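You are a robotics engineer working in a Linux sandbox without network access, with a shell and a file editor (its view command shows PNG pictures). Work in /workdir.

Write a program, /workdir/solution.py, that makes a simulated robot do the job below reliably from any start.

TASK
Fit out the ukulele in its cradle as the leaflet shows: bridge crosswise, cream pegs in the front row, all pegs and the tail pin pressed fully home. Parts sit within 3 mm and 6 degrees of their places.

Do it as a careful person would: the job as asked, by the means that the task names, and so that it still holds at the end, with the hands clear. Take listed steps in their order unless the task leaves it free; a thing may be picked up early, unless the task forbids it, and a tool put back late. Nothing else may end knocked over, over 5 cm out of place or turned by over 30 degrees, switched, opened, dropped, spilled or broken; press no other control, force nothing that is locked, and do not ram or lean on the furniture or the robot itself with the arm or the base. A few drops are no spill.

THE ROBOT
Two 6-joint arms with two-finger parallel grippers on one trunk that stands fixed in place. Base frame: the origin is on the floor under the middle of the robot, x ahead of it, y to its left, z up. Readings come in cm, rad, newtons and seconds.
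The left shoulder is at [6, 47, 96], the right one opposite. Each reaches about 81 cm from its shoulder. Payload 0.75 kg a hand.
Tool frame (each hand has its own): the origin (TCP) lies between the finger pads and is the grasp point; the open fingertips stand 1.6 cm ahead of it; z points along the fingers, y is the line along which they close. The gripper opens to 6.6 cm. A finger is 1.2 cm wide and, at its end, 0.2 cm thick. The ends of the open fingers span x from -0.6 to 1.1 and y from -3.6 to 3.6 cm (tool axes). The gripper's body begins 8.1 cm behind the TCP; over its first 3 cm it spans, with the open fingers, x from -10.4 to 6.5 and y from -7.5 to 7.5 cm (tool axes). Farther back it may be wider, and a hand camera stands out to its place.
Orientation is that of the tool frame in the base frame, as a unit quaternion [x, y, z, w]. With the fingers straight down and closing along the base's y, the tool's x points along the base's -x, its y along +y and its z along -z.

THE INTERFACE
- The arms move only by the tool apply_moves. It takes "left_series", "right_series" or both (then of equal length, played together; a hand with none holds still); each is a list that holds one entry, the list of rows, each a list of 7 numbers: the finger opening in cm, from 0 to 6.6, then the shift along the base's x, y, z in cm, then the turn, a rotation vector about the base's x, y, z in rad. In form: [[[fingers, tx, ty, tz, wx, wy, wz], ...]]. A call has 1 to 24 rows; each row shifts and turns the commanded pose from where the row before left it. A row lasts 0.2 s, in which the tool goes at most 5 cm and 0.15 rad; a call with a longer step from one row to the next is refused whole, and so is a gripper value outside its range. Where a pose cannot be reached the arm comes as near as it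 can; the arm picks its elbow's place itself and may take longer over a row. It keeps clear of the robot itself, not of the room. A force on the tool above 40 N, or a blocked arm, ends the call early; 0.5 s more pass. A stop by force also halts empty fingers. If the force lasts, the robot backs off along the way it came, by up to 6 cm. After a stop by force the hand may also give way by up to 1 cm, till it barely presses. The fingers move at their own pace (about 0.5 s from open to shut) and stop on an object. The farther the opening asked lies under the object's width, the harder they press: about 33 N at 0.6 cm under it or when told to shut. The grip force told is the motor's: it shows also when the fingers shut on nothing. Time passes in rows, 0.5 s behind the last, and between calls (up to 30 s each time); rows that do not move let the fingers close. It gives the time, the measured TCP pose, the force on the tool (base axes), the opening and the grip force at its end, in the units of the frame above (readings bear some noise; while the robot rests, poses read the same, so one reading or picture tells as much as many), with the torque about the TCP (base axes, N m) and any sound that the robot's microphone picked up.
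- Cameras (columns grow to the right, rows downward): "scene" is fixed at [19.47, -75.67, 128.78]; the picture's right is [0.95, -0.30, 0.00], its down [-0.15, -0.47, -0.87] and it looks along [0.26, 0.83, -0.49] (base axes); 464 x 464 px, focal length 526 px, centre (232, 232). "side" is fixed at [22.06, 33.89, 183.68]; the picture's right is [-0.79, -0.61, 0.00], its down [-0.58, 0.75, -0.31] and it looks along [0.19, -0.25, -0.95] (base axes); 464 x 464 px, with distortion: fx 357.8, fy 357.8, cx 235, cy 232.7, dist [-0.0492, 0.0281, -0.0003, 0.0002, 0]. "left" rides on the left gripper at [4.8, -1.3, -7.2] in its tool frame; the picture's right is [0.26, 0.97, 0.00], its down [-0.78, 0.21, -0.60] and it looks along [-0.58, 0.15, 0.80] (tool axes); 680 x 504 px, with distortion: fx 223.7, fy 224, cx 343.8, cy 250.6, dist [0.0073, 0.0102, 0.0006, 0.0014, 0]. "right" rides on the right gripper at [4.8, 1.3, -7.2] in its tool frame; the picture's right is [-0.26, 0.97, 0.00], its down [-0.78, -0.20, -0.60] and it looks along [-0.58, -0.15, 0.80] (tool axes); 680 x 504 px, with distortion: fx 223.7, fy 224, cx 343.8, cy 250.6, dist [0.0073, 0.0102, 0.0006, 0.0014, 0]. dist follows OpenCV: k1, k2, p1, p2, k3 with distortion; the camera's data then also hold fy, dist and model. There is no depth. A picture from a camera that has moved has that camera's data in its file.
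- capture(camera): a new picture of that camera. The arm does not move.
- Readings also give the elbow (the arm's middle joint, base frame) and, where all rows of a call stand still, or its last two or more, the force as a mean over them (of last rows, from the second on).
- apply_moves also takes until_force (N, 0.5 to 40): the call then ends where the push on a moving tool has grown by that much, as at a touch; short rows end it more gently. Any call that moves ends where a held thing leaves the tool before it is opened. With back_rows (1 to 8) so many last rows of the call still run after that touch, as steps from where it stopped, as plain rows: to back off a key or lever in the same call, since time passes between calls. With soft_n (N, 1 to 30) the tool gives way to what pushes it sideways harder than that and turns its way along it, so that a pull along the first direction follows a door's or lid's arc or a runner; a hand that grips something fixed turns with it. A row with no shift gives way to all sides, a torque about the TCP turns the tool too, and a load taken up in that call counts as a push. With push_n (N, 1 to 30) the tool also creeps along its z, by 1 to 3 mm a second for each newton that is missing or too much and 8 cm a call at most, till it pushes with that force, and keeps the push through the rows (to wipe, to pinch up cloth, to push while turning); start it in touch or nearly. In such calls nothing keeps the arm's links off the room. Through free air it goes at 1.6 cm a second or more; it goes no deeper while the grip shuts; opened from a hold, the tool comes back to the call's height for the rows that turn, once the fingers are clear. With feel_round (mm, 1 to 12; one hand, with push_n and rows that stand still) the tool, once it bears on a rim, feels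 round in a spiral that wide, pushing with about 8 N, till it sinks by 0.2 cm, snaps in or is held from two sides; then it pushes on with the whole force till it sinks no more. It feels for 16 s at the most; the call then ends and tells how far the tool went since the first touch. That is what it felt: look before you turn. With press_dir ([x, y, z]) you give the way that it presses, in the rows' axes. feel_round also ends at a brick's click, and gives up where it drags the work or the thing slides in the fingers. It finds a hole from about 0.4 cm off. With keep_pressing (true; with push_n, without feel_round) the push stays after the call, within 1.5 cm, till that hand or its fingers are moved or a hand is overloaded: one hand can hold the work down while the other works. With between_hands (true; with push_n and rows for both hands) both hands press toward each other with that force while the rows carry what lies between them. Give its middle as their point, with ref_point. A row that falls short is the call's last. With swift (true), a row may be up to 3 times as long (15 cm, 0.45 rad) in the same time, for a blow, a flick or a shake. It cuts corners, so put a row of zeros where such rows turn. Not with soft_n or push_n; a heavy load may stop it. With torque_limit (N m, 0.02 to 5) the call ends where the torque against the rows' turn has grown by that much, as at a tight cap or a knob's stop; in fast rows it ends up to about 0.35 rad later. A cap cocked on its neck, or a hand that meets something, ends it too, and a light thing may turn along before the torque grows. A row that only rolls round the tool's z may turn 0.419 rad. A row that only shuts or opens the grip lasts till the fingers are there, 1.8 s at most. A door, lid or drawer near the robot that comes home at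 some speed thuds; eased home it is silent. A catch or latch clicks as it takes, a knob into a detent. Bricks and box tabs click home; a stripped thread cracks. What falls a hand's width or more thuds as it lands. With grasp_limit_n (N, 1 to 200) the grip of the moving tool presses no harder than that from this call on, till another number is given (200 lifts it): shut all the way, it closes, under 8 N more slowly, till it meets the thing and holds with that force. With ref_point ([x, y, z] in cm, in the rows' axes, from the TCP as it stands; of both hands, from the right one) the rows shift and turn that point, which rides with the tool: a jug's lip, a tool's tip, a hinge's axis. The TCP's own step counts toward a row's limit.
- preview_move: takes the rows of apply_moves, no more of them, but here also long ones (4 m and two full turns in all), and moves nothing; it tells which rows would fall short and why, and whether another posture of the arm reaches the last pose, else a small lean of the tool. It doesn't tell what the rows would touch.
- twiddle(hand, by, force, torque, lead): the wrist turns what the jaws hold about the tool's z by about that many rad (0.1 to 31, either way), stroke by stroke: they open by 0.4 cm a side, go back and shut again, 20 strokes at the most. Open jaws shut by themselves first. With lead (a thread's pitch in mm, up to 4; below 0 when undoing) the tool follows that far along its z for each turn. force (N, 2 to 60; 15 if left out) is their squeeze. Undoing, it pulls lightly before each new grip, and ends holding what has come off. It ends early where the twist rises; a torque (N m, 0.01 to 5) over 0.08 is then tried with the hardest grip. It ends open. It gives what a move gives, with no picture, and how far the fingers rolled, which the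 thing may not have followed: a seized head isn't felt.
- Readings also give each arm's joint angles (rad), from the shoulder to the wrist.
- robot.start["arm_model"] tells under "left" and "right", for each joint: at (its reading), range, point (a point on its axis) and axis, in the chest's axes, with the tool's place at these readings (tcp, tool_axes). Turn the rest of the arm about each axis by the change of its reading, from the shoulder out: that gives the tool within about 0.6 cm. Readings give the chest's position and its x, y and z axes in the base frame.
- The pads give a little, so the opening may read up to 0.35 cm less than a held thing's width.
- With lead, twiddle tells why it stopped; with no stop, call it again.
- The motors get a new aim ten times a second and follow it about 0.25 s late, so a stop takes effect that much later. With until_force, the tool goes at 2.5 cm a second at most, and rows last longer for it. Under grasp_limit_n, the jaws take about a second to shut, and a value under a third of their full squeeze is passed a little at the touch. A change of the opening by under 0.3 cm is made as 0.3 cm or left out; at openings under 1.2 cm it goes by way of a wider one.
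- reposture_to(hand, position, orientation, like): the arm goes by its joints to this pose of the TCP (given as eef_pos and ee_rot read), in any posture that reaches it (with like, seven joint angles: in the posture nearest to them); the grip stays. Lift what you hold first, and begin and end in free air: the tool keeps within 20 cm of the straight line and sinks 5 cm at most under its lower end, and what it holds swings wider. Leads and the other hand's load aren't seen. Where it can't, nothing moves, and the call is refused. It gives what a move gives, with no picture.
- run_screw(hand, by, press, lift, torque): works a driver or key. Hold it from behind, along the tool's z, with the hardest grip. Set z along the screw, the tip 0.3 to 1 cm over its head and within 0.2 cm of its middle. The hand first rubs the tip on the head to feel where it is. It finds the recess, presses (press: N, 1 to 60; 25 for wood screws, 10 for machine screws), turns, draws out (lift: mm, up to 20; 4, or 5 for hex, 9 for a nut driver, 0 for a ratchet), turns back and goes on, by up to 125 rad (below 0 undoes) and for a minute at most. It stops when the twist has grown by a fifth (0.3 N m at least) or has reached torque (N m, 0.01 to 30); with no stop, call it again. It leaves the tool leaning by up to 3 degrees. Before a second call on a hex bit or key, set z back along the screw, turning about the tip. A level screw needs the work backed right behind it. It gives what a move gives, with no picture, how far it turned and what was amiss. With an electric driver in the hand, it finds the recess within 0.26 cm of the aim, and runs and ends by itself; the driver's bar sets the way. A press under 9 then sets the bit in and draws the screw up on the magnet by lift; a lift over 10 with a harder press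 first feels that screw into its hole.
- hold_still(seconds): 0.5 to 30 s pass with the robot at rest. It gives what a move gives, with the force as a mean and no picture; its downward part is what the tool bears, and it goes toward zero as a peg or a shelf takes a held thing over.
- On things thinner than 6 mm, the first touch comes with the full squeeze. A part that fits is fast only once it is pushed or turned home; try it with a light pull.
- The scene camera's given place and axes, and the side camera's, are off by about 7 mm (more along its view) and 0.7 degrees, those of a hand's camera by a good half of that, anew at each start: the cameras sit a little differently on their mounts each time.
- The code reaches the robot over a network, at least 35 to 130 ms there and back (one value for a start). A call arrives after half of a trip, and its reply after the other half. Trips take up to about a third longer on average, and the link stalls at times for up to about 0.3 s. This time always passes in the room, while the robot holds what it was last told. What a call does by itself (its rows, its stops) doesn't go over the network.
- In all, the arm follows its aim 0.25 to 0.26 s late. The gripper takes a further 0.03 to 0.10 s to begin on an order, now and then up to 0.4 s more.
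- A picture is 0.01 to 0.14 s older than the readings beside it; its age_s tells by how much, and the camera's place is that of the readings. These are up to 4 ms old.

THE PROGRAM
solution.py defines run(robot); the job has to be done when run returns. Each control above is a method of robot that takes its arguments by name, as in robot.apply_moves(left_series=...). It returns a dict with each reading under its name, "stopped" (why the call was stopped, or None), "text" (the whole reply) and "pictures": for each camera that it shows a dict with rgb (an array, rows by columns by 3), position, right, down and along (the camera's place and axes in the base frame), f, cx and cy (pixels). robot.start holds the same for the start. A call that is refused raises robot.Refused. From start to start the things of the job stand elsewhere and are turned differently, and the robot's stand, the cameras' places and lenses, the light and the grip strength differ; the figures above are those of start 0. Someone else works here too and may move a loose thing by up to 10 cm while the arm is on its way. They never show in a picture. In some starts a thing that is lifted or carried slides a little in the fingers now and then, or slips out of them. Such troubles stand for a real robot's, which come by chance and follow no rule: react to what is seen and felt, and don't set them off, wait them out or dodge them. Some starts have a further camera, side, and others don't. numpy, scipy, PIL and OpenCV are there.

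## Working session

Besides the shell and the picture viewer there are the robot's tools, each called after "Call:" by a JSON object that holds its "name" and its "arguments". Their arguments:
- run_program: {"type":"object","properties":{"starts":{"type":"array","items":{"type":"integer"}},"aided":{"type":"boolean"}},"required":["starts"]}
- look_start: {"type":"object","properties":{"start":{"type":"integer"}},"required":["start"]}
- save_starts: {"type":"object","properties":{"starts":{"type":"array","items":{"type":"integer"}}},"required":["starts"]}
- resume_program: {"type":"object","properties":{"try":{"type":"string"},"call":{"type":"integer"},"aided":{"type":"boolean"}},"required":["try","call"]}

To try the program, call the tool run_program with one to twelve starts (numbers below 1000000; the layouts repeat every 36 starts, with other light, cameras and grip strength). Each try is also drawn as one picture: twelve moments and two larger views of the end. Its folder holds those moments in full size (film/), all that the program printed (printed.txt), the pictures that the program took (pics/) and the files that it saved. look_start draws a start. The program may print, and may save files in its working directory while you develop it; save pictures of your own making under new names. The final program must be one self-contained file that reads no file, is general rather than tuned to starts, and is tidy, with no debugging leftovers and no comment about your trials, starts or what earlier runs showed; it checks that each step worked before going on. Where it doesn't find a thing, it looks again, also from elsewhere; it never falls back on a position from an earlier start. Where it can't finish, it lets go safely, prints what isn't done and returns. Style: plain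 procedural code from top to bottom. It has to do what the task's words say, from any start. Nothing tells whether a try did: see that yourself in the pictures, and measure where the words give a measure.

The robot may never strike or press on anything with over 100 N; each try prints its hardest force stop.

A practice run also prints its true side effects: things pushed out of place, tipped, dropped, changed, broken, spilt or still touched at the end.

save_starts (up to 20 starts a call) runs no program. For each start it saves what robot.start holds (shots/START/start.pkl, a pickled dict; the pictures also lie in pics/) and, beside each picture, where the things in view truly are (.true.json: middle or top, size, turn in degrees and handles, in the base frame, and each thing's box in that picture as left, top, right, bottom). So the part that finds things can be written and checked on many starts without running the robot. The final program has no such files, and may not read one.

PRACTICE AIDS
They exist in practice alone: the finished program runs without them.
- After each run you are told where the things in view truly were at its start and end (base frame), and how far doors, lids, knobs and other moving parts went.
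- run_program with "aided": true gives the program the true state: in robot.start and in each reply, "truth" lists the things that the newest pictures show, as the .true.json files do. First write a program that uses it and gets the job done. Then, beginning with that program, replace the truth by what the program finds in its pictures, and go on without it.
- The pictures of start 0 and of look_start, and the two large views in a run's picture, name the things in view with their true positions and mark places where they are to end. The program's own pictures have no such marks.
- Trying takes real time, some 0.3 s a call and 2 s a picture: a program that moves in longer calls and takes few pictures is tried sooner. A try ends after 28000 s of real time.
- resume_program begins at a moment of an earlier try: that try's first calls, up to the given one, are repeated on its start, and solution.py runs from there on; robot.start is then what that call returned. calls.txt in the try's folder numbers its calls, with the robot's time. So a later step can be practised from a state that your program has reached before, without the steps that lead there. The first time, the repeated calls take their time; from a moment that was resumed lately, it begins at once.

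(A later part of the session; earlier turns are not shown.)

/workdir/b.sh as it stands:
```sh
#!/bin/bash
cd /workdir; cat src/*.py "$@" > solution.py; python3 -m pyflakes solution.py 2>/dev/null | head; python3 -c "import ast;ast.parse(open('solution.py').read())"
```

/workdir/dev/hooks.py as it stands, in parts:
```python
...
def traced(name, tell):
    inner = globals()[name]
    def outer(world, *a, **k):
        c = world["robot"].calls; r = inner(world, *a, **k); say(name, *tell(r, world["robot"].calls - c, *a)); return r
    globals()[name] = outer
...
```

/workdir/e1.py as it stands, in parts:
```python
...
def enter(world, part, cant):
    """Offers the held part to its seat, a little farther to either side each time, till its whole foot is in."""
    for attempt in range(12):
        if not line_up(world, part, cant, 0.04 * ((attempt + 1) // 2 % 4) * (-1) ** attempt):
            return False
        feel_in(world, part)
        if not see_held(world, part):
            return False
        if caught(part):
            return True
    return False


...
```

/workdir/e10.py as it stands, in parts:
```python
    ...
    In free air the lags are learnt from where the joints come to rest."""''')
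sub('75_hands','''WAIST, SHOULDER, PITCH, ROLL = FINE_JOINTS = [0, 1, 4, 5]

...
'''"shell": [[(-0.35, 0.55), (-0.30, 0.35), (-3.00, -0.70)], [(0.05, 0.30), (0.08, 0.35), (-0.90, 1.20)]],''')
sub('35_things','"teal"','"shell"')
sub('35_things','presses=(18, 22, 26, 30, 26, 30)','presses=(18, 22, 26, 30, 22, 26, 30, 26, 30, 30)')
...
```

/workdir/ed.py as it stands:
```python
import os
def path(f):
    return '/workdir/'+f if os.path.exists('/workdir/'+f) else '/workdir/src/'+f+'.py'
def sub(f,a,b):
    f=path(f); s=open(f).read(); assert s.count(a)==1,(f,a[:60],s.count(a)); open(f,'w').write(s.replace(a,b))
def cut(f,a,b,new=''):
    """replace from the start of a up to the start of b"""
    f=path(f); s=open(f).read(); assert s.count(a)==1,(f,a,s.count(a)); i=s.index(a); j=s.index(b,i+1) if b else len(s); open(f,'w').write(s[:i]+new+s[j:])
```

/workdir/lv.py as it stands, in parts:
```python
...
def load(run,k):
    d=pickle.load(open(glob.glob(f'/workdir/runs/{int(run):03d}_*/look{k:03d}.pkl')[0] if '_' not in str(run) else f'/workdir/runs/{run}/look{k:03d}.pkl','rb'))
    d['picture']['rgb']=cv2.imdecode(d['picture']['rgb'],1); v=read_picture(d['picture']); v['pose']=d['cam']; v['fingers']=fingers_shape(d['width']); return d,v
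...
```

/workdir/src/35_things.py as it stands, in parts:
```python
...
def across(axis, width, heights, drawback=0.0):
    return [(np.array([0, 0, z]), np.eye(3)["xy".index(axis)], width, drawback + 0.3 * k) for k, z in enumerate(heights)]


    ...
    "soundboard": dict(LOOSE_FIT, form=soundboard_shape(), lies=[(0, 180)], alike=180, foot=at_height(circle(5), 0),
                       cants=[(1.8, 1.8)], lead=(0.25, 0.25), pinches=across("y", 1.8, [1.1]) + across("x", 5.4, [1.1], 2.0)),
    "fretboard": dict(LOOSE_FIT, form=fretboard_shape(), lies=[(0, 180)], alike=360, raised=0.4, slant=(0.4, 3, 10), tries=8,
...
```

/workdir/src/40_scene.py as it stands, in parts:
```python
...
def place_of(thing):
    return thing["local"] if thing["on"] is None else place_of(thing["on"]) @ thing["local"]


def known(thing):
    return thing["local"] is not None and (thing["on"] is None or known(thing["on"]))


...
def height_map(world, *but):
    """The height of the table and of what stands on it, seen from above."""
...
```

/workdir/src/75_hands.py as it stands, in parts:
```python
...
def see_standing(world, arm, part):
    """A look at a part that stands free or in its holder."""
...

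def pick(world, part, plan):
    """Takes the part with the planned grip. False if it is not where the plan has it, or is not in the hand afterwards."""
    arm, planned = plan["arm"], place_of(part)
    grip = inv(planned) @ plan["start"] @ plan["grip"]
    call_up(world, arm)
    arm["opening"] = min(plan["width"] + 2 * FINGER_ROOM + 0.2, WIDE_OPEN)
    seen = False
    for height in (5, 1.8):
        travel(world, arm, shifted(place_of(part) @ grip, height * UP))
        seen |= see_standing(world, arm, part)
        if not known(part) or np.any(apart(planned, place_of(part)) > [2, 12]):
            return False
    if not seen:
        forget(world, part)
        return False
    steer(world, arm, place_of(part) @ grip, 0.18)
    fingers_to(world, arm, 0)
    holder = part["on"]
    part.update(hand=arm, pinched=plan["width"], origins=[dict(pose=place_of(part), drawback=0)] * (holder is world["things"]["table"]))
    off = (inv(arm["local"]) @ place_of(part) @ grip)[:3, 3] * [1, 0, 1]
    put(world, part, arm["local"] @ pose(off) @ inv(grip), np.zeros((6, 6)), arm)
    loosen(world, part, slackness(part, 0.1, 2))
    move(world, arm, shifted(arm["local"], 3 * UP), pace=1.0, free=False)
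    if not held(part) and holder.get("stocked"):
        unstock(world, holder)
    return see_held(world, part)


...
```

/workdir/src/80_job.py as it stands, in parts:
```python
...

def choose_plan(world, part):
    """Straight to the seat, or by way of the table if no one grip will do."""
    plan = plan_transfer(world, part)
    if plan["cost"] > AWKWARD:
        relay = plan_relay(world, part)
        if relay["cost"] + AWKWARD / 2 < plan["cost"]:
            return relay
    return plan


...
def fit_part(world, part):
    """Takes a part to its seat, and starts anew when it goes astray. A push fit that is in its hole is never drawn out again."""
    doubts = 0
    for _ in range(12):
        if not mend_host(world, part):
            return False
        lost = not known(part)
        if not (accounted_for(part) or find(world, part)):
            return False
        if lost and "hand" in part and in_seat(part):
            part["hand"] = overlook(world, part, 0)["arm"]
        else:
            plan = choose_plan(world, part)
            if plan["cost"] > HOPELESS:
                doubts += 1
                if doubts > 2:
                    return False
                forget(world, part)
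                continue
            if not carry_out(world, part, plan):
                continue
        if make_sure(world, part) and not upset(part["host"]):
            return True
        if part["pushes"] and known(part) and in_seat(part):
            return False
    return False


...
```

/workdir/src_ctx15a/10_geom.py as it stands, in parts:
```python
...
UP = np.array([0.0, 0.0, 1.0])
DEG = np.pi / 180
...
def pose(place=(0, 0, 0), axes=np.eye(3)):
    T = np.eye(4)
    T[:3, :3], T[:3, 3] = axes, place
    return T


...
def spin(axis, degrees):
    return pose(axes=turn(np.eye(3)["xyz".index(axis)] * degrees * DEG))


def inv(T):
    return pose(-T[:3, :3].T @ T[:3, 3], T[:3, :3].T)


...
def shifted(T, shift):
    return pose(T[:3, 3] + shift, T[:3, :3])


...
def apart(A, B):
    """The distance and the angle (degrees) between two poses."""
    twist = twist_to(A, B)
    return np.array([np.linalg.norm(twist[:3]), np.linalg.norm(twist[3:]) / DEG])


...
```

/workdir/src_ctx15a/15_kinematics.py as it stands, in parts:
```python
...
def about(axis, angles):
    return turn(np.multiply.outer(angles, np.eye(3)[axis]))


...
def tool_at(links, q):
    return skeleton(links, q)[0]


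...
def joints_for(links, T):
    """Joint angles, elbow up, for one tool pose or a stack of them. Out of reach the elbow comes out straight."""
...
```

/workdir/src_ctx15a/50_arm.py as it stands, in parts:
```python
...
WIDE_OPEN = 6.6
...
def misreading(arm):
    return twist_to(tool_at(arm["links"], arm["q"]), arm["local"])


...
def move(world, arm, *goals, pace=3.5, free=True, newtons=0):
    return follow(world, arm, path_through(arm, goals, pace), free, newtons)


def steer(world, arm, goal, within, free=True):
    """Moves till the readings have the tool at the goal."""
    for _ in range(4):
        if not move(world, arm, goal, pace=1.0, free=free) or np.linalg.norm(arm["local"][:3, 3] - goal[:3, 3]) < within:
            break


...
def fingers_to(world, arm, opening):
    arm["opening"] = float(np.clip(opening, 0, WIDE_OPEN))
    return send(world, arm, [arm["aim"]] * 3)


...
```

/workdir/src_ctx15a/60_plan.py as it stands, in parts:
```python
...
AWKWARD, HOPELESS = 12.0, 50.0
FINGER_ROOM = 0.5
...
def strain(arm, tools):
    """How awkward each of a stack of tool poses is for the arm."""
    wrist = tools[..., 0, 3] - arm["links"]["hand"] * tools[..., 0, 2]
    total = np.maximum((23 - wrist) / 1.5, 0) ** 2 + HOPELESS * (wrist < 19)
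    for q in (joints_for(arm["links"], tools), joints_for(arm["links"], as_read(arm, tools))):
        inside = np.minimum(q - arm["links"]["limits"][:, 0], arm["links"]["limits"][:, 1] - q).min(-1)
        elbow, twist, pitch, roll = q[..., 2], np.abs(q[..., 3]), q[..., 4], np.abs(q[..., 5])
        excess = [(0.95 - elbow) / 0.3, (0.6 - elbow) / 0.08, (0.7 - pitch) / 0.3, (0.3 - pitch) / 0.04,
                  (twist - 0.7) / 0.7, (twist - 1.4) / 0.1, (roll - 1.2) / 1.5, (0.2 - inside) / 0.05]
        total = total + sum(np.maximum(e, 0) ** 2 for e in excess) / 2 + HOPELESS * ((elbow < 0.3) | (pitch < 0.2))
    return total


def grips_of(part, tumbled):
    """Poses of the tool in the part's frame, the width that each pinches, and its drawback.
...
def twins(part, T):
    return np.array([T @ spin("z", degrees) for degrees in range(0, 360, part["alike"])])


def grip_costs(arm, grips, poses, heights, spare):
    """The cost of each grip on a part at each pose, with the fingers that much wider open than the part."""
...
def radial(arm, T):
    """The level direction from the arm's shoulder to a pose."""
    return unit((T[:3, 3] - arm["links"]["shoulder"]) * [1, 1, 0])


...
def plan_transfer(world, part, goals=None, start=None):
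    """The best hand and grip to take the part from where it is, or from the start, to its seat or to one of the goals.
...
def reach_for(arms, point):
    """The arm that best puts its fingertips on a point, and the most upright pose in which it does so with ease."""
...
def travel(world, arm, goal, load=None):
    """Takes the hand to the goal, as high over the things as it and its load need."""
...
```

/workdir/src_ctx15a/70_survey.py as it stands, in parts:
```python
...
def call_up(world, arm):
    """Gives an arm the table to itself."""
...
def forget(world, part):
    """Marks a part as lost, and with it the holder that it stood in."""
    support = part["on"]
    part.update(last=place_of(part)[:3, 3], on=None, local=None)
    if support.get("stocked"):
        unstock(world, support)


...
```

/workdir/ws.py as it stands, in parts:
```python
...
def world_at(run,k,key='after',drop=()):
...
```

View /workdir/v/a.png

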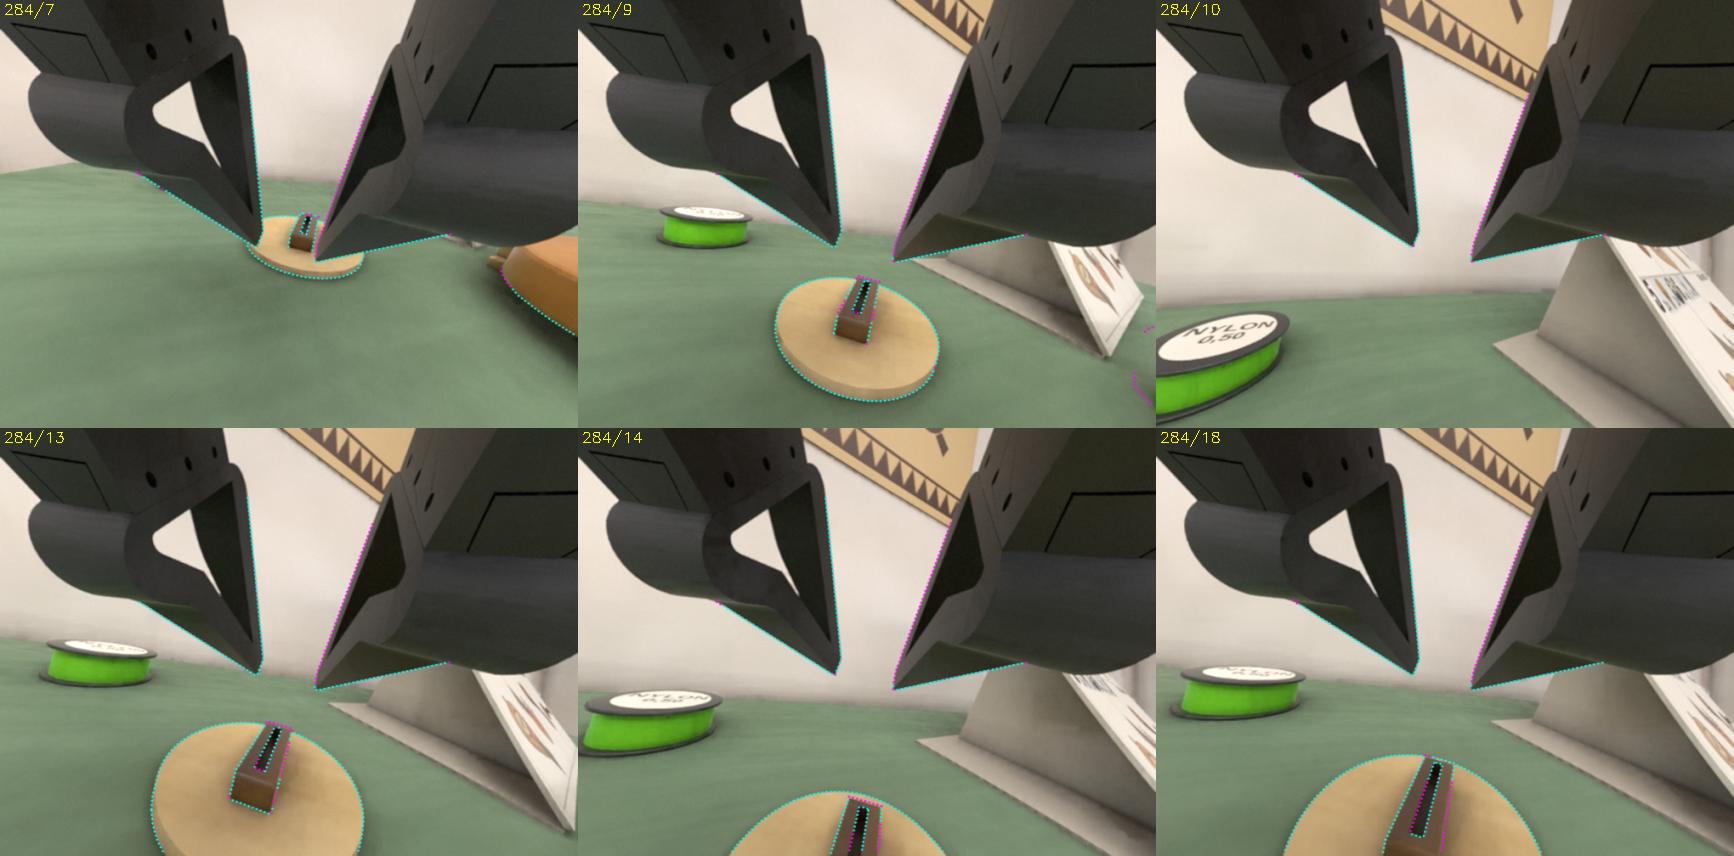

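```bash
cd /workdir && cat > t81.py <<'EOF'
from lv import *
M=pickle.load(open('runs/%s/moves.pkl'%sys.argv[1],'rb'))
np.set_printoptions(precision=2,suppress=True,linewidth=200)
for m in M:
    if int(sys.argv[2])<=m['look']<=int(sys.argv[3]):
        L=m['links']; f=lambda q:tool_at(L,q)[:3,3]
        print(m['look'],m['hand'],'n',len(m['path']),'from',f(m['q0']),'to',f(m['path'][-1]),'got',f(m['q']),'q',m['q'],'goal q',m['path'][-1],m['ran'],m['astray'],'top %.1f'%max(f(q)[2] for q in m['path']))
print({k:v for k,v in L.items()})
EOF
python3 t81.py 040_start284 6 16; python3 - <<'EOF'
import pickle,numpy as np,sys
sys.path.insert(0,'/workdir')
for k in range(5,16):
    D=pickle.load(open('/workdir/runs/040_start284/look%03d.pkl'%k,'rb')); print(k,D['after'][D['hand']][:3,3].round(1),D['after']['soundboard'][:3,3].round(1))
EOF
```

```text
6 right n 10 from [ 43.66 -35.85  97.73] to [ 34.91 -46.61 101.55] got [ 34.93 -46.72 101.63] q [ 0.04 -0.3   2.04 -0.04  1.28 -0.03] goal q [ 0.04 -0.3   2.04 -0.04  1.28 -0.02] True False top 101.6
6 left n 34 from [ 35.42  45.86 102.94] to [70.86 43.93 81.73] got [70.75 44.03 81.68] q [-0.06  0.94  0.99  0.51  0.8  -0.98] goal q [-0.06  0.94  0.99  0.52  0.8  -0.98] True False top 102.9
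7 left n 5 from [70.81 44.12 81.69] to [70.65 44.3  78.45] got [70.61 44.45 78.34] q [-0.07  0.98  1.03  0.56  0.71 -1.04] goal q [-0.07  0.98  1.03  0.56  0.71 -1.04] True False top 81.7
8 left n 32 from [70.65 44.53 78.35] to [41.31  4.87 95.97] got [41.31  5.01 96.07] q [ 0.87  0.78  0.7  -0.01  1.68  0.42] goal q [ 0.88  0.79  0.69 -0.01  1.68  0.42] True False top 96.0
9 left n 31 from [41.37  5.07 96.1 ] to [76.28 40.63 81.35] got [76.25 40.53 80.85] q [-0.04  1.12  0.79  0.83  0.67 -1.19] goal q [-0.04  1.11  0.79  0.83  0.67 -1.18] True False top 96.1
10 left n 8 from [76.3  40.6  80.84] to [80.09 38.89 88.19] got [80.27 38.91 88.57] q [-0.01  1.19  0.44  0.69  0.73 -1.01] goal q [-0.01  1.18  0.47  0.71  0.72 -1.03] True False top 88.2
11 left n 20 from [80.33 38.97 88.53] to [80.74 38.89 90.27] got [80.78 38.94 92.05] q [-0.01  1.16  0.42  0.71  0.73 -1.01] goal q [-0.01  1.18  0.43  0.72  0.72 -1.03] True False top 90.3
11 left n 25 from [80.78 38.94 92.05] to [80.74 38.89 90.27] got [80.65 38.96 89.22] q [-0.01  1.2   0.42  0.71  0.72 -1.03] goal q [-0.01  1.18  0.43  0.72  0.72 -1.03] True False top 92.0
11 left n 21 from [80.65 38.96 89.22] to [80.74 38.89 90.27] got [80.68 38.88 90.43] q [-0.01  1.17  0.44  0.73  0.71 -1.05] goal q [-0.01  1.18  0.43  0.72  0.72 -1.03] True False top 90.4
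11 left n 23 from [80.68 38.88 90.43] to [80.74 38.89 90.27] got [80.67 38.74 90.29] q [-0.01  1.18  0.43  0.72  0.72 -1.04] goal q [-0.01  1.18  0.43  0.72  0.72 -1.03] True False top 90.4
11 left n 6 from [80.69 38.82 90.04] to [80.61 39.12 92.94] got [80.59 39.13 92.92] q [-0.01  1.13  0.43  0.67  0.74 -0.97] goal q [-0.01  1.15  0.4   0.65  0.76 -0.95] True False top 92.9
11 left n 6 from [80.59 39.13 92.92] to [80.51 39.88 95.73] got [80.52 39.87 95.32] q [-0.    1.1   0.42  0.58  0.76 -0.84] goal q [-0.01  1.1   0.4   0.57  0.77 -0.83] True False top 95.7
11 left n 17 from [80.58 39.8  96.17] to [72.87 41.69 87.53] got [73.05 41.49 88.22] q [ 0.09  0.91  0.81 -0.03  0.89  0.02] goal q [ 0.09  0.92  0.81 -0.04  0.89  0.03] True False top 96.2
12 left n 27 from [73.11 41.52 88.23] to [42.84  4.17 95.59] got [42.81  4.16 95.19] q [ 0.87  0.92  0.45 -0.01  1.79  0.42] goal q [ 0.87  0.94  0.4  -0.01  1.82  0.42] True False top 95.8
13 left n 30 from [42.9   4.23 95.26] to [77.42 39.59 81.34] got [77.56 39.27 81.01] q [-0.03  1.17  0.73  0.96  0.64 -1.27] goal q [-0.03  1.14  0.77  0.96  0.62 -1.28] True False top 95.3
14 left n 12 from [77.61 39.35 80.98] to [79.02 39.1  82.56] got [79.55 39.07 83.66] q [-0.02  1.18  0.65  0.98  0.59 -1.31] goal q [-0.02  1.18  0.68  0.98  0.59 -1.31] True False top 88.0
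15 left n 13 from [79.62 39.15 83.64] to [79.41 39.26 83.06] got [79.25 39.39 82.79] q [-0.02  1.18  0.7   1.06  0.57 -1.4 ] goal q [-0.02  1.18  0.69  1.05  0.57 -1.38] True False top 84.1
15 left n 12 from [79.25 39.39 82.79] to [79.41 39.26 83.06] got [79.46 39.12 83.41] q [-0.02  1.18  0.68  1.06  0.58 -1.4 ] goal q [-0.02  1.18  0.69  1.05  0.57 -1.38] True False top 83.1
15 left n 12 from [79.46 39.12 83.41] to [79.41 39.26 83.06] got [79.39 39.3  83.12] q [-0.02  1.18  0.68  1.04  0.58 -1.37] goal q [-0.02  1.18  0.69  1.05  0.57 -1.38] True False top 83.3
15 left n 12 from [79.39 39.3  83.12] to [79.41 39.26 83.06] got [79.48 39.36 83.23] q [-0.02  1.18  0.68  1.05  0.57 -1.38] goal q [-0.02  1.18  0.69  1.05  0.57 -1.38] True False top 83.1
15 left n 6 from [79.47 39.34 83.27] to [79.47 39.34 86.27] got [79.38 39.36 85.81] q [-0.02  1.13  0.69  0.98  0.6  -1.3 ] goal q [-0.02  1.12  0.69  0.99  0.6  -1.31] True False top 86.3
15 left n 6 from [79.38 39.36 85.81] to [79.38 39.36 88.81] got [79.22 39.39 88.33] q [-0.02  1.08  0.7   0.93  0.63 -1.24] goal q [-0.02  1.09  0.68  0.91  0.63 -1.22] True False top 88.8
15 left n 23 from [79.18 39.39 88.43] to [71.77 39.84 87.49] got [72.01 40.01 87.98] q [ 0.11  0.85  0.93 -0.04  0.81  0.02] goal q [ 0.12  0.86  0.93 -0.04  0.81  0.02] True False top 92.4
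16 left n 26 from [72.05 40.05 87.99] to [42.29  4.45 95.76] got [42.25  4.64 95.69] q [ 0.87  0.86  0.56 -0.02  1.75  0.43] goal q [ 0.87  0.87  0.53 -0.02  1.76  0.43] True False top 95.8
{'shoulder': array([ 6.01, 47.  , 96.01]), 'upper': np.float64(30.585208843491653), 'rest': np.float64(1.3747105529081018), 'fore': np.float64(29.998938314547065), 'hand': np.float64(19.972205686903987), 'sense': -1.0, 'limits': array([[-3.05,  3.05],
       [-1.82,  1.22],
       [ 0.03,  3.11],
       [-3.05,  3.05],
       [-1.83,  2.2 ],
       [-3.05,  3.05]])}
5 [ 44.7 -35.2  98.2] [72.1 44.  74. ]
6 [71.5 44.2 81.7] [71.9 44.1 74. ]
7 [71.3 44.7 78.4] [77.2 40.2 74. ]
8 [41.4  5.2 96.2] [77.  40.4 74. ]
9 [74.9 42.1 80.9] [77.6 39.9 74. ]
10 [79.  40.4 88.6] [77.6 39.9 74. ]
11 [71.7 43.  88.4] [77.6 39.9 74. ]
12 [42.9  4.6 95.2] [78.3 39.3 74. ]
13 [77.2 40.  81.1] [78.5 39.1 74. ]
14 [79.3 39.7 83.7] [78.5 39.1 74. ]
15 [71.8 40.6 88.2] [78.6 39.  74. ]
```

```bash
cd /workdir && cat ws.py pk.py lv.py | head -150; ls shots | tr '\n' ' '; ls shots/32
```

```text
"""rebuilds a world from a saved look"""
from lv import *
class R: pass
def world_at(run,k,key='after',drop=()):
    D,v=load(run,k); r=R(); r.start=pickle.load(open('/workdir/shots/0/start.pkl','rb')); w=set_up(r); A=D[key]
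    arm=w['things'][D['hand']]; table=w['things']['table']; table['local']=D['after']['table']; w['cov'][table['slot'],table['slot']]=spread([0,0,0.05],0)
    arm['mount']=inv(D['after'][D['hand']])@D['cam']; arm['width']=D['width']
    put(w,arm,D['after'][D['hand']],spread(0.15,0.4) if np.abs(D['after'].get('ukulele',np.eye(4))-D['before'].get('ukulele',np.eye(4))).max()>0 else spread(0.4,1.2))
    for n,T in A.items():
        t=w['things'][n]
        if 'form' in t and n not in drop: put(w,t,T,spread(0.05,0.3),table)
    arm['placed']=True; v.update(arm=arm); return w,v,D
def explain(w,v,name):
    t=w['things'][name]; t['local']=None; H=height_map(w,t); table=w['things']['table']; slant=t.get('slant',np.array([0.02,0.2,0.2])); rough=0.4+np.ptp(corners_of(t['form']))/40
    for T in guesses(w,v,t,H,ground_in(v,in_the_way(w,v,t))):
        cam=sway(w,table,T[:3,3])-sway(w,v['arm'],T[:3,3]); cov=spread([rough,rough,slant[0]],[*slant[1:],10],about(2,heading(T)*DEG))+cam@w['cov']@cam.T
        f=fit(v,t['form'],T,cov,in_the_way(w,v,t),tries=1); print('  guess',T[:3,3].round(1),round(heading(T)),round(lean(T)),'->',f['pose'][:3,3].round(1),round(heading(f['pose'])),'%.2f/%d worth %.2f'%(f['share'],f['count'],worth(t,f)))
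if __name__=='__main__':
    for k in sys.argv[3:]:
        w,v,D=world_at(sys.argv[1],int(k)); print(k); explain(w,v,sys.argv[2])
import sys,glob,re
kind=sys.argv[1]
for d in sorted(sum((glob.glob('runs/%03d_start*'%int(r)) for r in sys.argv[2:]),[])):
    cur=None; out=[]; lastH=''
    for l in open(d+'/log.txt'):
        w=l.split()
        if w[1]=='pick':
            cur=kind in l and l.strip().endswith('False') and ' True ' in l
            if cur: m=re.search(r'(left|right) cost (\S+) w (\S+) tilt (\S+)',l); out.append('@%s %s c%.0f w%s t%.0f:'%(w[0],m[1][0],float(m[2]),m[3],float(m[4]))); n=0
        elif cur and w[1]=='line_up': n+=1
        elif cur and w[1]=='see_held': lastH=' '.join(w[2:11])
        elif cur and w[1]=='enter': out.append('%d %s [%s]'%(n,w[-2][0],lastH))
    print(d[5:],' '.join(out))
"""lv.py RUN looks... [r=radius px] [c=thing to centre on] [raw] [full]"""
from eng import *
def load(run,k):
    d=pickle.load(open(glob.glob(f'/workdir/runs/{int(run):03d}_*/look{k:03d}.pkl')[0] if '_' not in str(run) else f'/workdir/runs/{run}/look{k:03d}.pkl','rb'))
    d['picture']['rgb']=cv2.imdecode(d['picture']['rgb'],1); v=read_picture(d['picture']); v['pose']=d['cam']; v['fingers']=fingers_shape(d['width']); return d,v
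def kind(n): return n if n in KINDS else n[:-2]
def placed(d,key='after'): return [(KINDS[kind(n)]['form'],T) for n,T in d[key].items() if kind(n) in KINDS]
if __name__=='__main__':
    o=dict(a.split('=') for a in sys.argv[2:] if '=' in a); ims=[]; ks=[int(a) for a in sys.argv[2:] if a.isdigit()]
    for k in ks:
        d,v=load(sys.argv[1],k); A=d['after'][d['hand']]; r=int(o.get('r',45)); sc=1 if 'full' in sys.argv else max(2,int(240/r))
        im=draw(v,[] if 'raw' in sys.argv else placed(d)+[(v['fingers'],A)],sc=sc,gamma=float(o.get('g',0.8)))
        P={**d['before'],**d['after']}[o['c'].replace('_',' ')][:3,3] if 'c' in o else carry(A,[0.6,0,3])
        ims.append(im[::-1,::-1] if 'full' in sys.argv else cropat(v,im,P,r,sc,int(o.get('s',380))))
    mont(ims,int(o.get('n',3 if 'full' in sys.argv else 5)),'/workdir/v/a.png',0.85 if 'full' in sys.argv else 1,ks)
0 1 10 100 101 102 103 104 105 106 107 108 109 11 110 111 112 113 114 115 116 117 118 119 12 120 121 122 123 124 125 126 127 128 129 13 130 131 132 133 134 135 136 137 138 139 14 140 141 142 143 144 145 146 147 148 149 15 150 151 152 153 154 155 156 157 16 17 18 19 2 20 21 22 23 24 25 26 27 28 29 3 30 31 32 33 34 35 36 37 38 39 4 44 49 5 6 7 8 9 pics
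start.pkl
```

```bash
cd /workdir && cat > t82.py <<'EOF'
"""moves by someone: first close look at each loose part against the survey"""
import pickle,os,sys,re
import numpy as np
for run in sorted(r for r in os.listdir('runs') if r[:3]>='025'):
    f=f'runs/{run}/log.txt'
    if not os.path.exists(f): continue
    L=open(f).read().splitlines()
    s=[int(l.split()[0]) for l in L if ' survey ' in l]
    if not s: continue
    try: D=pickle.load(open(f'runs/{run}/look{s[0]:03d}.pkl','rb'))['after']
    except Exception: continue
    seen=set(); last=None
    for l in L:
        m=re.match(r'(\d+) see_standing True \[(.*?)\]',l)
        if m: last=np.array(eval('['+m.group(2)+']'))
        m=re.match(r'(\d+) pick (.*?) True',l)
        if m and m.group(2) not in seen and m.group(2) in D and last is not None:
            seen.add(m.group(2)); d=last-D[m.group(2)][:3,3]
            if np.linalg.norm(d[:2])>2.5 and ('peg' not in m.group(2) or not any('peg' in x for x in seen-{m.group(2)})): print(run,m.group(2),D[m.group(2)][:2,3].round(0),d[:2].round(1),'%.1f'%np.linalg.norm(d[:2]))
print(len([r for r in os.listdir('runs') if r[:3]>='025']))
EOF
python3 t82.py
```

```text
027_start44 soundboard [64. 47.] [-1.4  8.5] 8.7
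031_start100 soundboard [66. 36.] [-3.6  4.2] 5.6
031_start107 medallion 2 [44.  1.] [ 4.9 -4.9] 6.9
031_start116 saddle [44. 38.] [-0.1  7.6] 7.6
031_start135 soundboard [63. 39.] [6.7 0.6] 6.7
036_start203 medallion 1 [46. 30.] [-1.2 -2.9] 3.2
037_start217 soundboard [66. 50.] [9.1 4.3] 10.0
038_start220 fretboard [75. 56.] [-35.6 -60.6] 70.3
038_start220 medallion 2 [42. 10.] [ 0.9 -6. ] 6.1
038_start221 fretboard [ 40. -13.] [5.5 0.6] 5.6
038_start222 medallion 2 [50. 27.] [-11.9 -47.8] 49.3
038_start225 soundboard [55. 35.] [ 5.7 -4.7] 7.4
038_start225 fretboard [77. 56.] [-35.9 -70.5] 79.1
038_start226 fretboard [81. 56.] [-42.9 -65.3] 78.2
038_start233 fretboard [82. 57.] [-44.6 -61.4] 75.9
82
```

```bash
cd /workdir && cat eng.py | head -30; ls shots/pics | head -5; python3 - <<'EOF'
import json,glob,numpy as np
for n in range(36):
    fs=glob.glob(f'/workdir/shots/pics/*{n}*.true.json') if 0 else glob.glob(f'/workdir/shots/{n}/*.true.json')
    if n==0: print(fs)
EOF
ls shots/pics | wc -l; ls shots/pics | sed -n 1,12p
```

```text
import sys,glob,time; sys.path.insert(0,'/workdir')
for _f in sorted(glob.glob('/workdir/src/[0-7]*.py')): exec(compile(open(_f).read(),_f,'exec'))
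from dv import *
np.set_printoptions(precision=3,suppress=True,linewidth=170)
def vw(p):
    v=read_picture(p); R,t=camof(p); u,_,w=np.linalg.svd(R); v['pose']=pose(t,u@w); return v
def draw(v,placed,others=(),sc=2,reach=2,im=None,gamma=1):
    if im is None: im=cv2.resize((255*(v["rgb"]/255)**gamma).clip(0,255).astype(np.uint8),None,fx=sc,fy=sc,interpolation=cv2.INTER_CUBIC)
    s=edge_samples(v,placed,others,step=max(1.2,5/sc))
    if len(s['pixels']):
        o,q=find_edges(v,s,reach)
        for p,oo,qq in zip(s['pixels'],o,q):
            c=(0,255,255) if qq>0.25 and abs(oo)<1 else (255,0,255)
            cv2.circle(im,tuple(int(x) for x in np.round(((p+0.5)*sc-0.5)*16)),10,c,-1,cv2.LINE_AA,4)
    return im
def cropat(v,im,P,r,sc,size=400):
    c=(project(v,np.array(P,float))*sc).astype(int); R=int(r*sc); c=np.clip(c,0,[im.shape[1],im.shape[0]])
    im=np.pad(im,((R,R),(R,R),(0,0))); return cv2.resize(im[c[1]:c[1]+2*R,c[0]:c[0]+2*R][::-1,::-1],(size,size),interpolation=cv2.INTER_AREA)
def ortho2(v,xr,yr,z,s,T=np.eye(4)):
    ys=np.arange(yr[1],yr[0],-1/s); xs=np.arange(xr[1],xr[0],-1/s)
    Y,X=np.meshgrid(ys,xs); P=carry(T,np.stack([X,Y,0*X+z],-1)); uv=project(v,P).astype(np.float32)
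    uv[carry(inv(v['pose']),P)[...,2]<0.5]=-9
    return cv2.remap(v['rgb'],uv,None,cv2.INTER_CUBIC).clip(0,255).astype(np.uint8)
from scipy.spatial import cKDTree
def ba(build,P,free,items,reaches=(4,3,2,2),psig=0.5,say=True,eps=0.02):
    """items: list of dict(view, T, cov, others, [tie]); build(P)->shape (or build(P,item)). Refines P and each T."""
    P=dict(P); P0=dict(P); n=len(free)
    for it in items: it.setdefault('T0',it['T'].copy())
    for reach in reaches:
        H=np.eye(n)/psig**2; g=np.array([(P0[k]-P[k])/psig**2 for k in free]); keep=[]; res=[]
[]
0ls: cannot access 'shots/pics': No such file or directory
ls: cannot access 'shots/pics': No such file or directory
ls: cannot access 'shots/pics': No such file or directory
```

```bash
cd /workdir && ls shots/32 shots/shots 2>/dev/null; ls pics | head -8; find . -name "*.true.json" | head -5; cat dv.py | head -30
```

```text
shots/32:
pics
start.pkl
./shots/3/pics/000_side.true.json
./shots/3/pics/000_scene.true.json
./shots/3/pics/000_right.true.json
./shots/3/pics/000_left.true.json
./shots/138/pics/000_side.true.json
import pickle,sys,numpy as np,cv2
def mont(ims,cols,out,sc=1,labels=None):
    h=max(i.shape[0] for i in ims);w=max(i.shape[1] for i in ims);h=int(h*sc);w=int(w*sc)
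    W=np.zeros((h*((len(ims)+cols-1)//cols),w*cols,3),np.uint8)
    for k,i in enumerate(ims):
        i=cv2.resize(np.ascontiguousarray(i),(int(i.shape[1]*sc),int(i.shape[0]*sc)),interpolation=cv2.INTER_CUBIC if sc>1 else cv2.INTER_AREA)
        if labels: cv2.putText(i,str(labels[k]),(3,14),0,0.5,(255,255,0),1)
        W[k//cols*h:k//cols*h+i.shape[0],k%cols*w:k%cols*w+i.shape[1]]=i
    cv2.imwrite(out,W[...,::-1])
from scipy.spatial.transform import Rotation as Rot
def camof(p):
    return np.array([p['right'],p['down'],p['along']]).T.copy(), np.array(p['position'],float)
def proj(p,R,t,X):
    c=(X-t)@R; z=np.maximum(c[...,2],1e-3); x=c[...,0]/z; y=c[...,1]/z
    k1,k2,p1,p2,k3=p.get('dist',[0]*5); r2=np.minimum(x*x+y*y,9); f=1+k1*r2+k2*r2*r2
    return np.stack([p['f']*(x*f+2*p1*x*y+p2*(r2+2*x*x))+p['cx'], p.get('fy',p['f'])*(y*f+p1*(r2+2*y*y)+2*p2*x*y)+p['cy']],-1)
def ortho(p,R,t,xr,yr,z,s,off=0.0):
    # picture: right = -y, up = +x
    ys=np.arange(yr[1],yr[0],-1/s); xs=np.arange(xr[1],xr[0],-1/s)
    Y,X=np.meshgrid(ys,xs); P=np.stack([X,Y,0*X+z],-1); uv=proj(p,R,t,P).astype(np.float32)-off
    return cv2.remap(p['rgb'],uv[...,0],uv[...,1],cv2.INTER_CUBIC)
def grid(im,xr,yr,s,step=5):
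    im=im.copy()
    for y in range(int(np.ceil(yr[0])),int(yr[1])+1):
        u=int(round((yr[1]-y)*s))
        if y%step==0: cv2.line(im,(u,0),(u,14),(255,255,255),1); cv2.putText(im,str(y),(u+2,24),0,0.4,(255,255,255),1)
        else: cv2.line(im,(u,0),(u,6),(255,255,255),1)
    for x in range(int(np.ceil(xr[0])),int(xr[1])+1):
        v=int(round((xr[1]-x)*s))
        if x%step==0: cv2.line(im,(0,v),(14,v),(255,255,255),1); cv2.putText(im,str(x),(16,v+4),0,0.4,(255,255,255),1)
```

```bash
cd /workdir && cat > t83.py <<'EOF'
import json,glob,numpy as np
def truth(n):
    T={}
    for f in glob.glob(f'/workdir/shots/{n}/pics/*.true.json'):
        J=json.load(open(f)); J=J if isinstance(J,list) else J.get('things',J)
        for t in J:
            p=t.get('middle',t.get('top')); T[(t['name'],)+tuple(np.round(p[:2]))]=t
    return list(T.values())
if __name__=='__main__':
    print(truth(32)[:2]); print({t['name'] for t in truth(32)})
    for n in range(36):
        out=[]
        for t in truth(n):
            if any(k in t['name'] for k in('sound','nut','medal','fret')):
                p=np.array(t['middle']); r=min(np.hypot(p[0]-6,p[1]-s*47) for s in(1,-1))
                if r>52: out.append('%s %.0f (%.0f,%.0f)'%(t['name'].split()[-1][:5],r,p[0],p[1]))
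        print(n,*out)
EOF
python3 t83.py
```

```text
Traceback (most recent call last):
  File "/workdir/t83.py", line 10, in <module>
    print(truth(32)[:2]); print({t['name'] for t in truth(32)})
          ~~~~~^^^^
  File "/workdir/t83.py", line 7, in truth
    p=t.get('middle',t.get('top')); T[(t['name'],)+tuple(np.round(p[:2]))]=t
                                                                  ~^^^^
TypeError: 'NoneType' object is not subscriptable
```

```bash
cd /workdir && head -c 700 shots/32/pics/000_scene.true.json
```

```text
{"time_s": 0.0, "things": [{"name": "round soundboard", "centre": [71.2, 44.0, 74.9], "size": [10.0, 10.0, 1.8], "yaw": -123.0, "tilt": 0, "foot_top_z": [74.0, 75.8], "box": [306, 187, 335, 199]}, {"name": "cream bone saddle", "centre": [44.0, 43.5, 75.4], "size": [0.4, 4.4, 1.9], "yaw": -90.0, "tilt": 0, "foot_top_z": [74.5, 76.4], "box": [236, 186, 248, 190]}, {"name": "black string nut", "centre": [47.0, 24.9, 74.9], "size": [0.8, 3.6, 1.8], "yaw": -6.0, "tilt": 0, "foot_top_z": [74.0, 75.8], "box": [249, 208, 253, 219]}, {"name": "dark fretboard", "centre": [44.8, 6.1, 75.2], "size": [20.4, 4.2, 0.9], "yaw": -87.0, "tilt": 0, "foot_top_z": [74.8, 75.7], "box": [234, 224, 253, 265]}, {"na
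```

```bash
cd /workdir && sed -i "s/t.get('middle',t.get('top'))/t.get('centre',[0,0,0])/; s/t\['middle'\]/t['centre']/; s/print(truth(32)\[:2\]); //" t83.py && python3 t83.py
```

```text
{'dark fretboard', 'black tuning peg', 'cream tuning peg', 'shell medallion', 'cream bone saddle', 'black string nut', 'round soundboard', 'brass tail pin'}
0 fretb 58 (47,6)
1 sound 59 (65,49) fretb 52 (44,11)
2 fretb 56 (41,3)
3 fretb 53 (42,-8)
4 fretb 54 (39,-4) medal 63 (66,28)
5 medal 57 (43,4)
6 sound 60 (64,33) nut 58 (44,-3)
7 sound 61 (65,31) fretb 56 (41,-4)
8 sound 58 (64,47) fretb 60 (44,-1)
9
10 medal 60 (61,22)
11 sound 55 (60,35) medal 59 (44,2)
12
13 sound 60 (66,47) fretb 61 (47,2)
14
15 medal 55 (36,0) medal 58 (56,18)
16 sound 58 (64,42) fretb 55 (43,6) medal 54 (49,15)
17 sound 59 (64,38) fretb 54 (38,-4) medal 56 (44,-6)
18 sound 63 (66,29)
19 sound 65 (69,32)
20 sound 56 (61,36)
21 sound 54 (58,33)
22 nut 63 (64,23) fretb 54 (39,-4)
23 sound 61 (66,45) fretb 55 (43,6) medal 54 (45,-10)
24 nut 58 (44,-4) medal 52 (32,-2)
25 sound 57 (62,38) fretb 55 (35,-1)
26 sound 59 (63,32) medal 54 (37,3)
27 sound 57 (63,39) fretb 58 (43,2)
28 sound 61 (66,36) nut 62 (64,26) medal 54 (39,4)
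29
30 sound 61 (64,27) nut 54 (41,6)
31 sound 64 (64,22) fretb 53 (35,-2)
32 sound 65 (71,44) fretb 56 (45,6)
33 sound 59 (65,46) fretb 59 (42,-0)
34 sound 56 (59,31) nut 56 (44,5) fretb 52 (42,-9)
35 fretb 55 (37,-2) medal 60 (44,1) medal 60 (64,30)
```

```bash
cd /workdir && cat > t84.py <<'EOF'
"""reach limits for far parts"""
from ws import *
def wq(run,k):
    w,v,D=world_at(run,k); arm=v['arm']; arm['q']=D['q']; return w,arm
def pickcost(w,arm,part,T):
    g=grips_of(part,False); c=grip_costs(arm,g,twins(part,T),height_map(w,part),1.0)+g[2]; i,k=np.unravel_index(c.argmin(),c.shape)
    tool=twins(part,T)[i]@g[0][k]; return c.min(),tool
if __name__=='__main__':
    for k in (7,8,9,10,12,13,14,16,17):
        w,arm=wq('040_start284',k); m=misreading(arm); print(k,m[:3].round(1),(m[3:]/DEG).round(1))
    w,arm=wq('040_start284',8); arm['local']=tool_at(arm['links'],arm['q'])
    for name in('soundboard','nut','medallion 1'):
        part=w['things'][name]
        for r in(66,68,70,71,72,73,74,75):
            out=[]
            for yaw in range(0,180 if name[0]!='m' else 1,15):
                c,tool=pickcost(w,arm,part,pose([6+r,47,74.03])@spin('z',yaw)); q=joints_for(arm['links'],tool); out.append('%3.0f/%.2f'%(c,q[1]))
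            print(name[:5],r,*out)
EOF
python3 t84.py
```

```text
7 [0.7 0.1 0. ] [-1.  -0.2  1.3]
8 [0.1 0.2 0.1] [-1.  -0.   1.7]
9 [-1.4  1.5  0. ] [-1.4  0.2  0.7]
10 [-1.4  1.5  0. ] [-1.4  0.2  0.7]
12 [-0.   0.3 -0. ] [-1.  -0.3  0.4]
13 [-0.4  0.7  0.1] [-1.5  0.6  0.3]
14 [-0.3  0.5  0.1] [-1.3  1.2  0.3]
16 [0.  0.3 0. ] [-1.  -0.2  0.4]
17 [-0.1  0.4  0.1] [-1.6  0.7  0.2]
sound 66   0/1.00   0/1.02   0/1.04   4/1.11   2/1.04   2/1.02   2/1.00   2/1.02   2/1.04   4/1.11   0/1.04   0/1.02
sound 68   1/1.04   1/1.06   2/1.07  17/1.21   4/1.07   3/1.06   3/1.04   3/1.06   4/1.07  15/1.20   2/1.07   1/1.06
sound 70   3/1.08   3/1.08   8/1.14  44/1.33  10/1.14   5/1.08   5/1.08   5/1.08  10/1.14  42/1.33   8/1.14   3/1.08
sound 71   5/1.09   6/1.10  15/1.19  75/1.42  16/1.18   8/1.10   7/1.09   8/1.10  17/1.19  75/1.42  14/1.18   6/1.10
sound 72   8/1.14   9/1.14 102/1.28 179/1.37  23/1.23  11/1.14  10/1.14  11/1.14 104/1.28 179/1.37  21/1.23   9/1.14
sound 73  14/1.19  14/1.17 134/1.28 179/1.37  35/1.29  16/1.17  16/1.19  16/1.17 136/1.28 179/1.37  33/1.29  14/1.17
sound 74  17/1.21  20/1.22  60/1.38 179/1.37  62/1.38  22/1.22  19/1.21  22/1.22  62/1.38 179/1.37  60/1.38  20/1.22
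sound 75  28/1.27  35/1.28 104/1.48 179/1.37 106/1.48  33/1.28  30/1.27  37/1.28 106/1.48 179/1.37 104/1.48  31/1.28
nut 66   0/1.00   0/1.02   0/1.04   4/1.11   1/1.04   1/1.02   1/1.00   1/1.02   1/1.04   4/1.10   0/1.04   0/1.02
nut 68   1/1.04   1/1.06   2/1.07  14/1.19   3/1.07   2/1.06   1/1.04   2/1.06   3/1.07  14/1.19   2/1.07   1/1.06
nut 70   3/1.08   3/1.07   8/1.13  40/1.32   8/1.14   4/1.07   3/1.08   4/1.07   9/1.16  38/1.31   8/1.13   3/1.08
nut 71   5/1.09   6/1.11  13/1.17  68/1.40  14/1.18   6/1.11   5/1.09   6/1.11  14/1.19  67/1.40  13/1.17   6/1.11
nut 72   7/1.13   8/1.13  47/1.28 178/1.36  21/1.22   9/1.14   8/1.13   9/1.14  80/1.29 178/1.36  19/1.22   8/1.13
nut 73  13/1.14  13/1.16 131/1.27 178/1.36  32/1.29  14/1.16  14/1.18  14/1.16 133/1.28 178/1.36  31/1.28  13/1.16
nut 74  16/1.19  19/1.21  55/1.36 178/1.36  56/1.34  20/1.21  17/1.20  20/1.21  58/1.37 178/1.36  47/1.33  19/1.21
nut 75  26/1.25  30/1.26  90/1.45 178/1.36  96/1.46  30/1.27  27/1.26  32/1.27  97/1.46 178/1.36  89/1.45  28/1.26
medal 66   0/1.03
medal 68   1/1.05
medal 70   6/1.10
medal 71   8/1.11
medal 72  12/1.16
medal 73  17/1.19
medal 74  22/1.21
medal 75  33/1.27
```

```bash
cd /workdir && cat > t85.py <<'EOF'
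"""share of moves that put the soundboard out of reach"""
from t84 import *
from t83 import truth
w,arm=wq('040_start284',8); arm['local']=tool_at(arm['links'],arm['q']); part=w['things']['soundboard']; base=list(part['pinches'])
def ends(xs): return [(np.array([x,0,1.1]),np.eye(3)[1],1.8,1) for x in xs]
def skew(xs,s): return [(np.array([x,0,1.1]),about(2,a*DEG)[:,1],1.8,1) for x in xs for a in(s,-s)]
rng=np.random.default_rng(0); S=[]
for n in range(36):
    t=[t for t in truth(n) if 'sound' in t['name']][0]
    for _ in range(60):
        a=rng.uniform(0,6.283); S.append(pose([*(np.array(t['centre'][:2])+rng.uniform(5,10)*np.array([np.cos(a),np.sin(a)])),74.03])@spin('z',t['yaw']))
S=np.array(S)
for name,P in (('now',base),('ends',base+ends((-2,2))),('ends+15',base+ends((-2,2))+skew((-2,0,2),15)),('ends+25',base+ends((-2,2))+skew((-2,0,2),25))):
    part['pinches']=P; g=grips_of(part,False); bad=np.zeros(2)
    for T in S:
        if np.hypot(T[0,3]-6,T[1,3]-47)<64: continue
        tools=T@g[0]; q=joints_for(arm['links'],tools); ok=(strain(arm,tools)<50)&(tools[:,2,2]<-0.55)
        best=q[ok,1].min() if ok.any() else 2
        bad+=best>np.array([1.17,1.12])
    print(name,(100*bad/len(S)).round(2))
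EOF
python3 t85.py
```

```text
now [1.25 2.45]
ends [1.2  2.27]
ends+15 [0.88 1.67]
ends+25 [0.69 1.34]
```

```bash
cd /workdir && cat > /tmp/e2.py <<'EOF'
import sys; sys.path.insert(0,'/workdir')
from ed import *
sub('60_plan','''        total = total + sum(np.maximum(e, 0) ** 2 for e in excess) / 2 + HOPELESS * ((elbow < 0.3) | (pitch < 0.2))
''','''        total = total + sum(np.maximum(e, 0) ** 2 for e in excess) / 2 + HOPELESS * ((elbow < 0.3) | (pitch < 0.2) | (inside < 0.02))
''')
cut('75_hands','def pick(','    fingers_to(world, arm, 0)\n    holder','''def come_to(world, arm, part, tool, opening):
    """Brings the tool to a pose on a standing part, given in that part's frame. False if the part is not where it was."""
    planned, seen = place_of(part), False
    call_up(world, arm)
    arm["opening"] = opening
    for height in (5, 1.8):
        travel(world, arm, shifted(place_of(part) @ tool, height * UP))
        seen |= see_standing(world, arm, part)
        if not known(part) or np.any(apart(planned, place_of(part)) > [2, 12]):
            return False
    if not seen:
        forget(world, part)
        return False
    steer(world, arm, place_of(part) @ tool, 0.18)
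    return True


def draw_near(world, part):
    """Slides a flat part toward the shoulder, with the shut fingertips bearing on its near rim."""
    arm = reach_for(world["arms"], place_of(part)[:3, 3])[0]
    way = -radial(arm, place_of(part))
    tool = reach_for([arm], place_of(part)[:3, 3] + part["rim"] @ np.array([way, UP]) + 0.6 * UP)[1]
    if come_to(world, arm, part, inv(place_of(part)) @ tool, 0):
        pressed = shifted(arm["local"], -1.8 * UP)
        move(world, arm, pressed, shifted(pressed, 6 * way), pace=0.5, free=False)
        move(world, arm, shifted(arm["local"], 3 * UP), pace=1.0, free=False)
        forget(world, part)


def pick(world, part, plan):
    """Takes the part with the planned grip. False if it is not where the plan has it, or is not in the hand afterwards."""
    arm, grip = plan["arm"], inv(place_of(part)) @ plan["start"] @ plan["grip"]
    if not come_to(world, arm, part, grip, min(plan["width"] + 2 * FINGER_ROOM + 0.2, WIDE_OPEN)):
        return False
''')
sub('35_things','''                       cants=[(1.8, 1.8)], lead=(0.25, 0.25), pinches=across("y", 1.8, [1.1]) + across("x", 5.4, [1.1], 2.0)),''',
'''                       cants=[(1.8, 1.8)], lead=(0.25, 0.25), rim=np.array([3.4, 0.6]),
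                       pinches=across("y", 1.8, [1.1]) + across("x", 5.4, [1.1], 2.0)),''')
sub('35_things','''#   alike  ''','''#   rim              how far from its middle and how high it can be drawn along with the fingertips
#   alike  ''')
sub('80_job','''def choose_plan(''','''def too_far(world, part):
    """Whether a part that can be drawn along lies beyond easy reach."""
    reach = min(np.linalg.norm((place_of(part)[:3, 3] - arm["links"]["shoulder"])[:2]) for arm in world["arms"])
    return "rim" in part and reach > 67 and plan_transfer(world, part)["cost"] > AWKWARD / 2


def choose_plan(''')
sub('80_job','''    for _ in range(12):
        if not mend''','''    for attempt in range(12):
        if not mend''')
sub('80_job','''        else:
            plan = choose_plan''','''        elif attempt < 5 and too_far(world, part):
            draw_near(world, part)
            continue
        else:
            plan = choose_plan''')
EOF
python3 /tmp/e2.py && cat > dev/first.py <<'EOF'


traced("draw_near", lambda r, n, p: [n, p.get("last")])
_fit_part = fit_part
def fit_part(world, part):
    if part["name"] != "soundboard": raise RuntimeError("budget")
    return _fit_part(world, part)
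EOF
./b.sh && python3 lint.py; ./b.sh dev/hooks.py dev/first.py
```

```text
unused [] twice []
long [] 1896 lines
```

Call:
{"name": "run_program", "arguments": {"starts": [284]}}

```text
start 284: the program ran to its end; ended at 108 s after 57 calls; force stops 0; side effects: none; picture: runs/041_start284/film.png
truly, at the start (base frame, cm): round soundboard middle [71.2, 44.0, 74.9], turned -123.0 degrees; cream bone saddle middle [44.0, 43.5, 75.4], turned -90.0 degrees; black string nut middle [47.0, 24.9, 74.9], turned -6.0 degrees; dark fretboard middle [44.8, 6.1, 75.2], turned -87.0 degrees; shell medallion middle [39.3, 24.3, 74.7], turned -101.0 degrees; shell medallion middle [37.8, 8.0, 74.7], turned 1.0 degrees; cream tuning peg middle [42.0, -15.5, 76.3], turned -90.0 degrees; cream tuning peg middle [42.0, -20.5, 76.3], turned -90.0 degrees; cream tuning peg middle [42.0, -25.5, 76.3], turned -90.0 degrees; cream tuning peg middle [42.0, -30.5, 76.3], turned -90.0 degrees; black tuning peg middle [47.5, -15.5, 76.3], turned -90.0 degrees; black tuning peg middle [47.5, -20.5, 76.3], turned -90.0 degrees; black tuning peg middle [47.5, -25.5, 76.3], turned -90.0 degrees; black tuning peg middle [47.5, -30.5, 76.3], turned -90.0 degrees; brass tail pin middle [44.7, -35.5, 76.0], turned -90.0 degrees; ukulele body middle [61.0, 4.3, 76.9], turned -90.0 degrees
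truly, at the end (base frame, cm): round soundboard middle [61.1, 22.5, 78.1], turned -90.0 degrees; cream bone saddle middle [44.0, 43.5, 75.4], turned -90.0 degrees; black string nut middle [47.0, 24.9, 74.9], turned -6.0 degrees; dark fretboard middle [44.8, 6.1, 75.2], turned -87.0 degrees; shell medallion middle [39.3, 24.3, 74.7], turned -101.0 degrees; shell medallion middle [37.8, 8.0, 74.7], turned 1.0 degrees; cream tuning peg middle [42.0, -15.5, 76.3], turned -90.0 degrees; cream tuning peg middle [42.0, -20.5, 76.3], turned -90.0 degrees; cream tuning peg middle [42.0, -25.5, 76.3], turned -90.0 degrees; cream tuning peg middle [42.0, -30.5, 76.3], turned -90.0 degrees; black tuning peg middle [47.5, -15.5, 76.3], turned -90.0 degrees; black tuning peg middle [47.5, -20.5, 76.3], turned -90.0 degrees; black tuning peg middle [47.5, -25.5, 76.3], turned -90.0 degrees; black tuning peg middle [47.5, -30.5, 76.3], turned -90.0 degrees; brass tail pin middle [44.7, -35.5, 76.0], turned -90.0 degrees; ukulele body middle [61.0, 4.2, 76.9], turned -90.0 degrees
budget
14 looks 57 calls 108 s; wall 99
```

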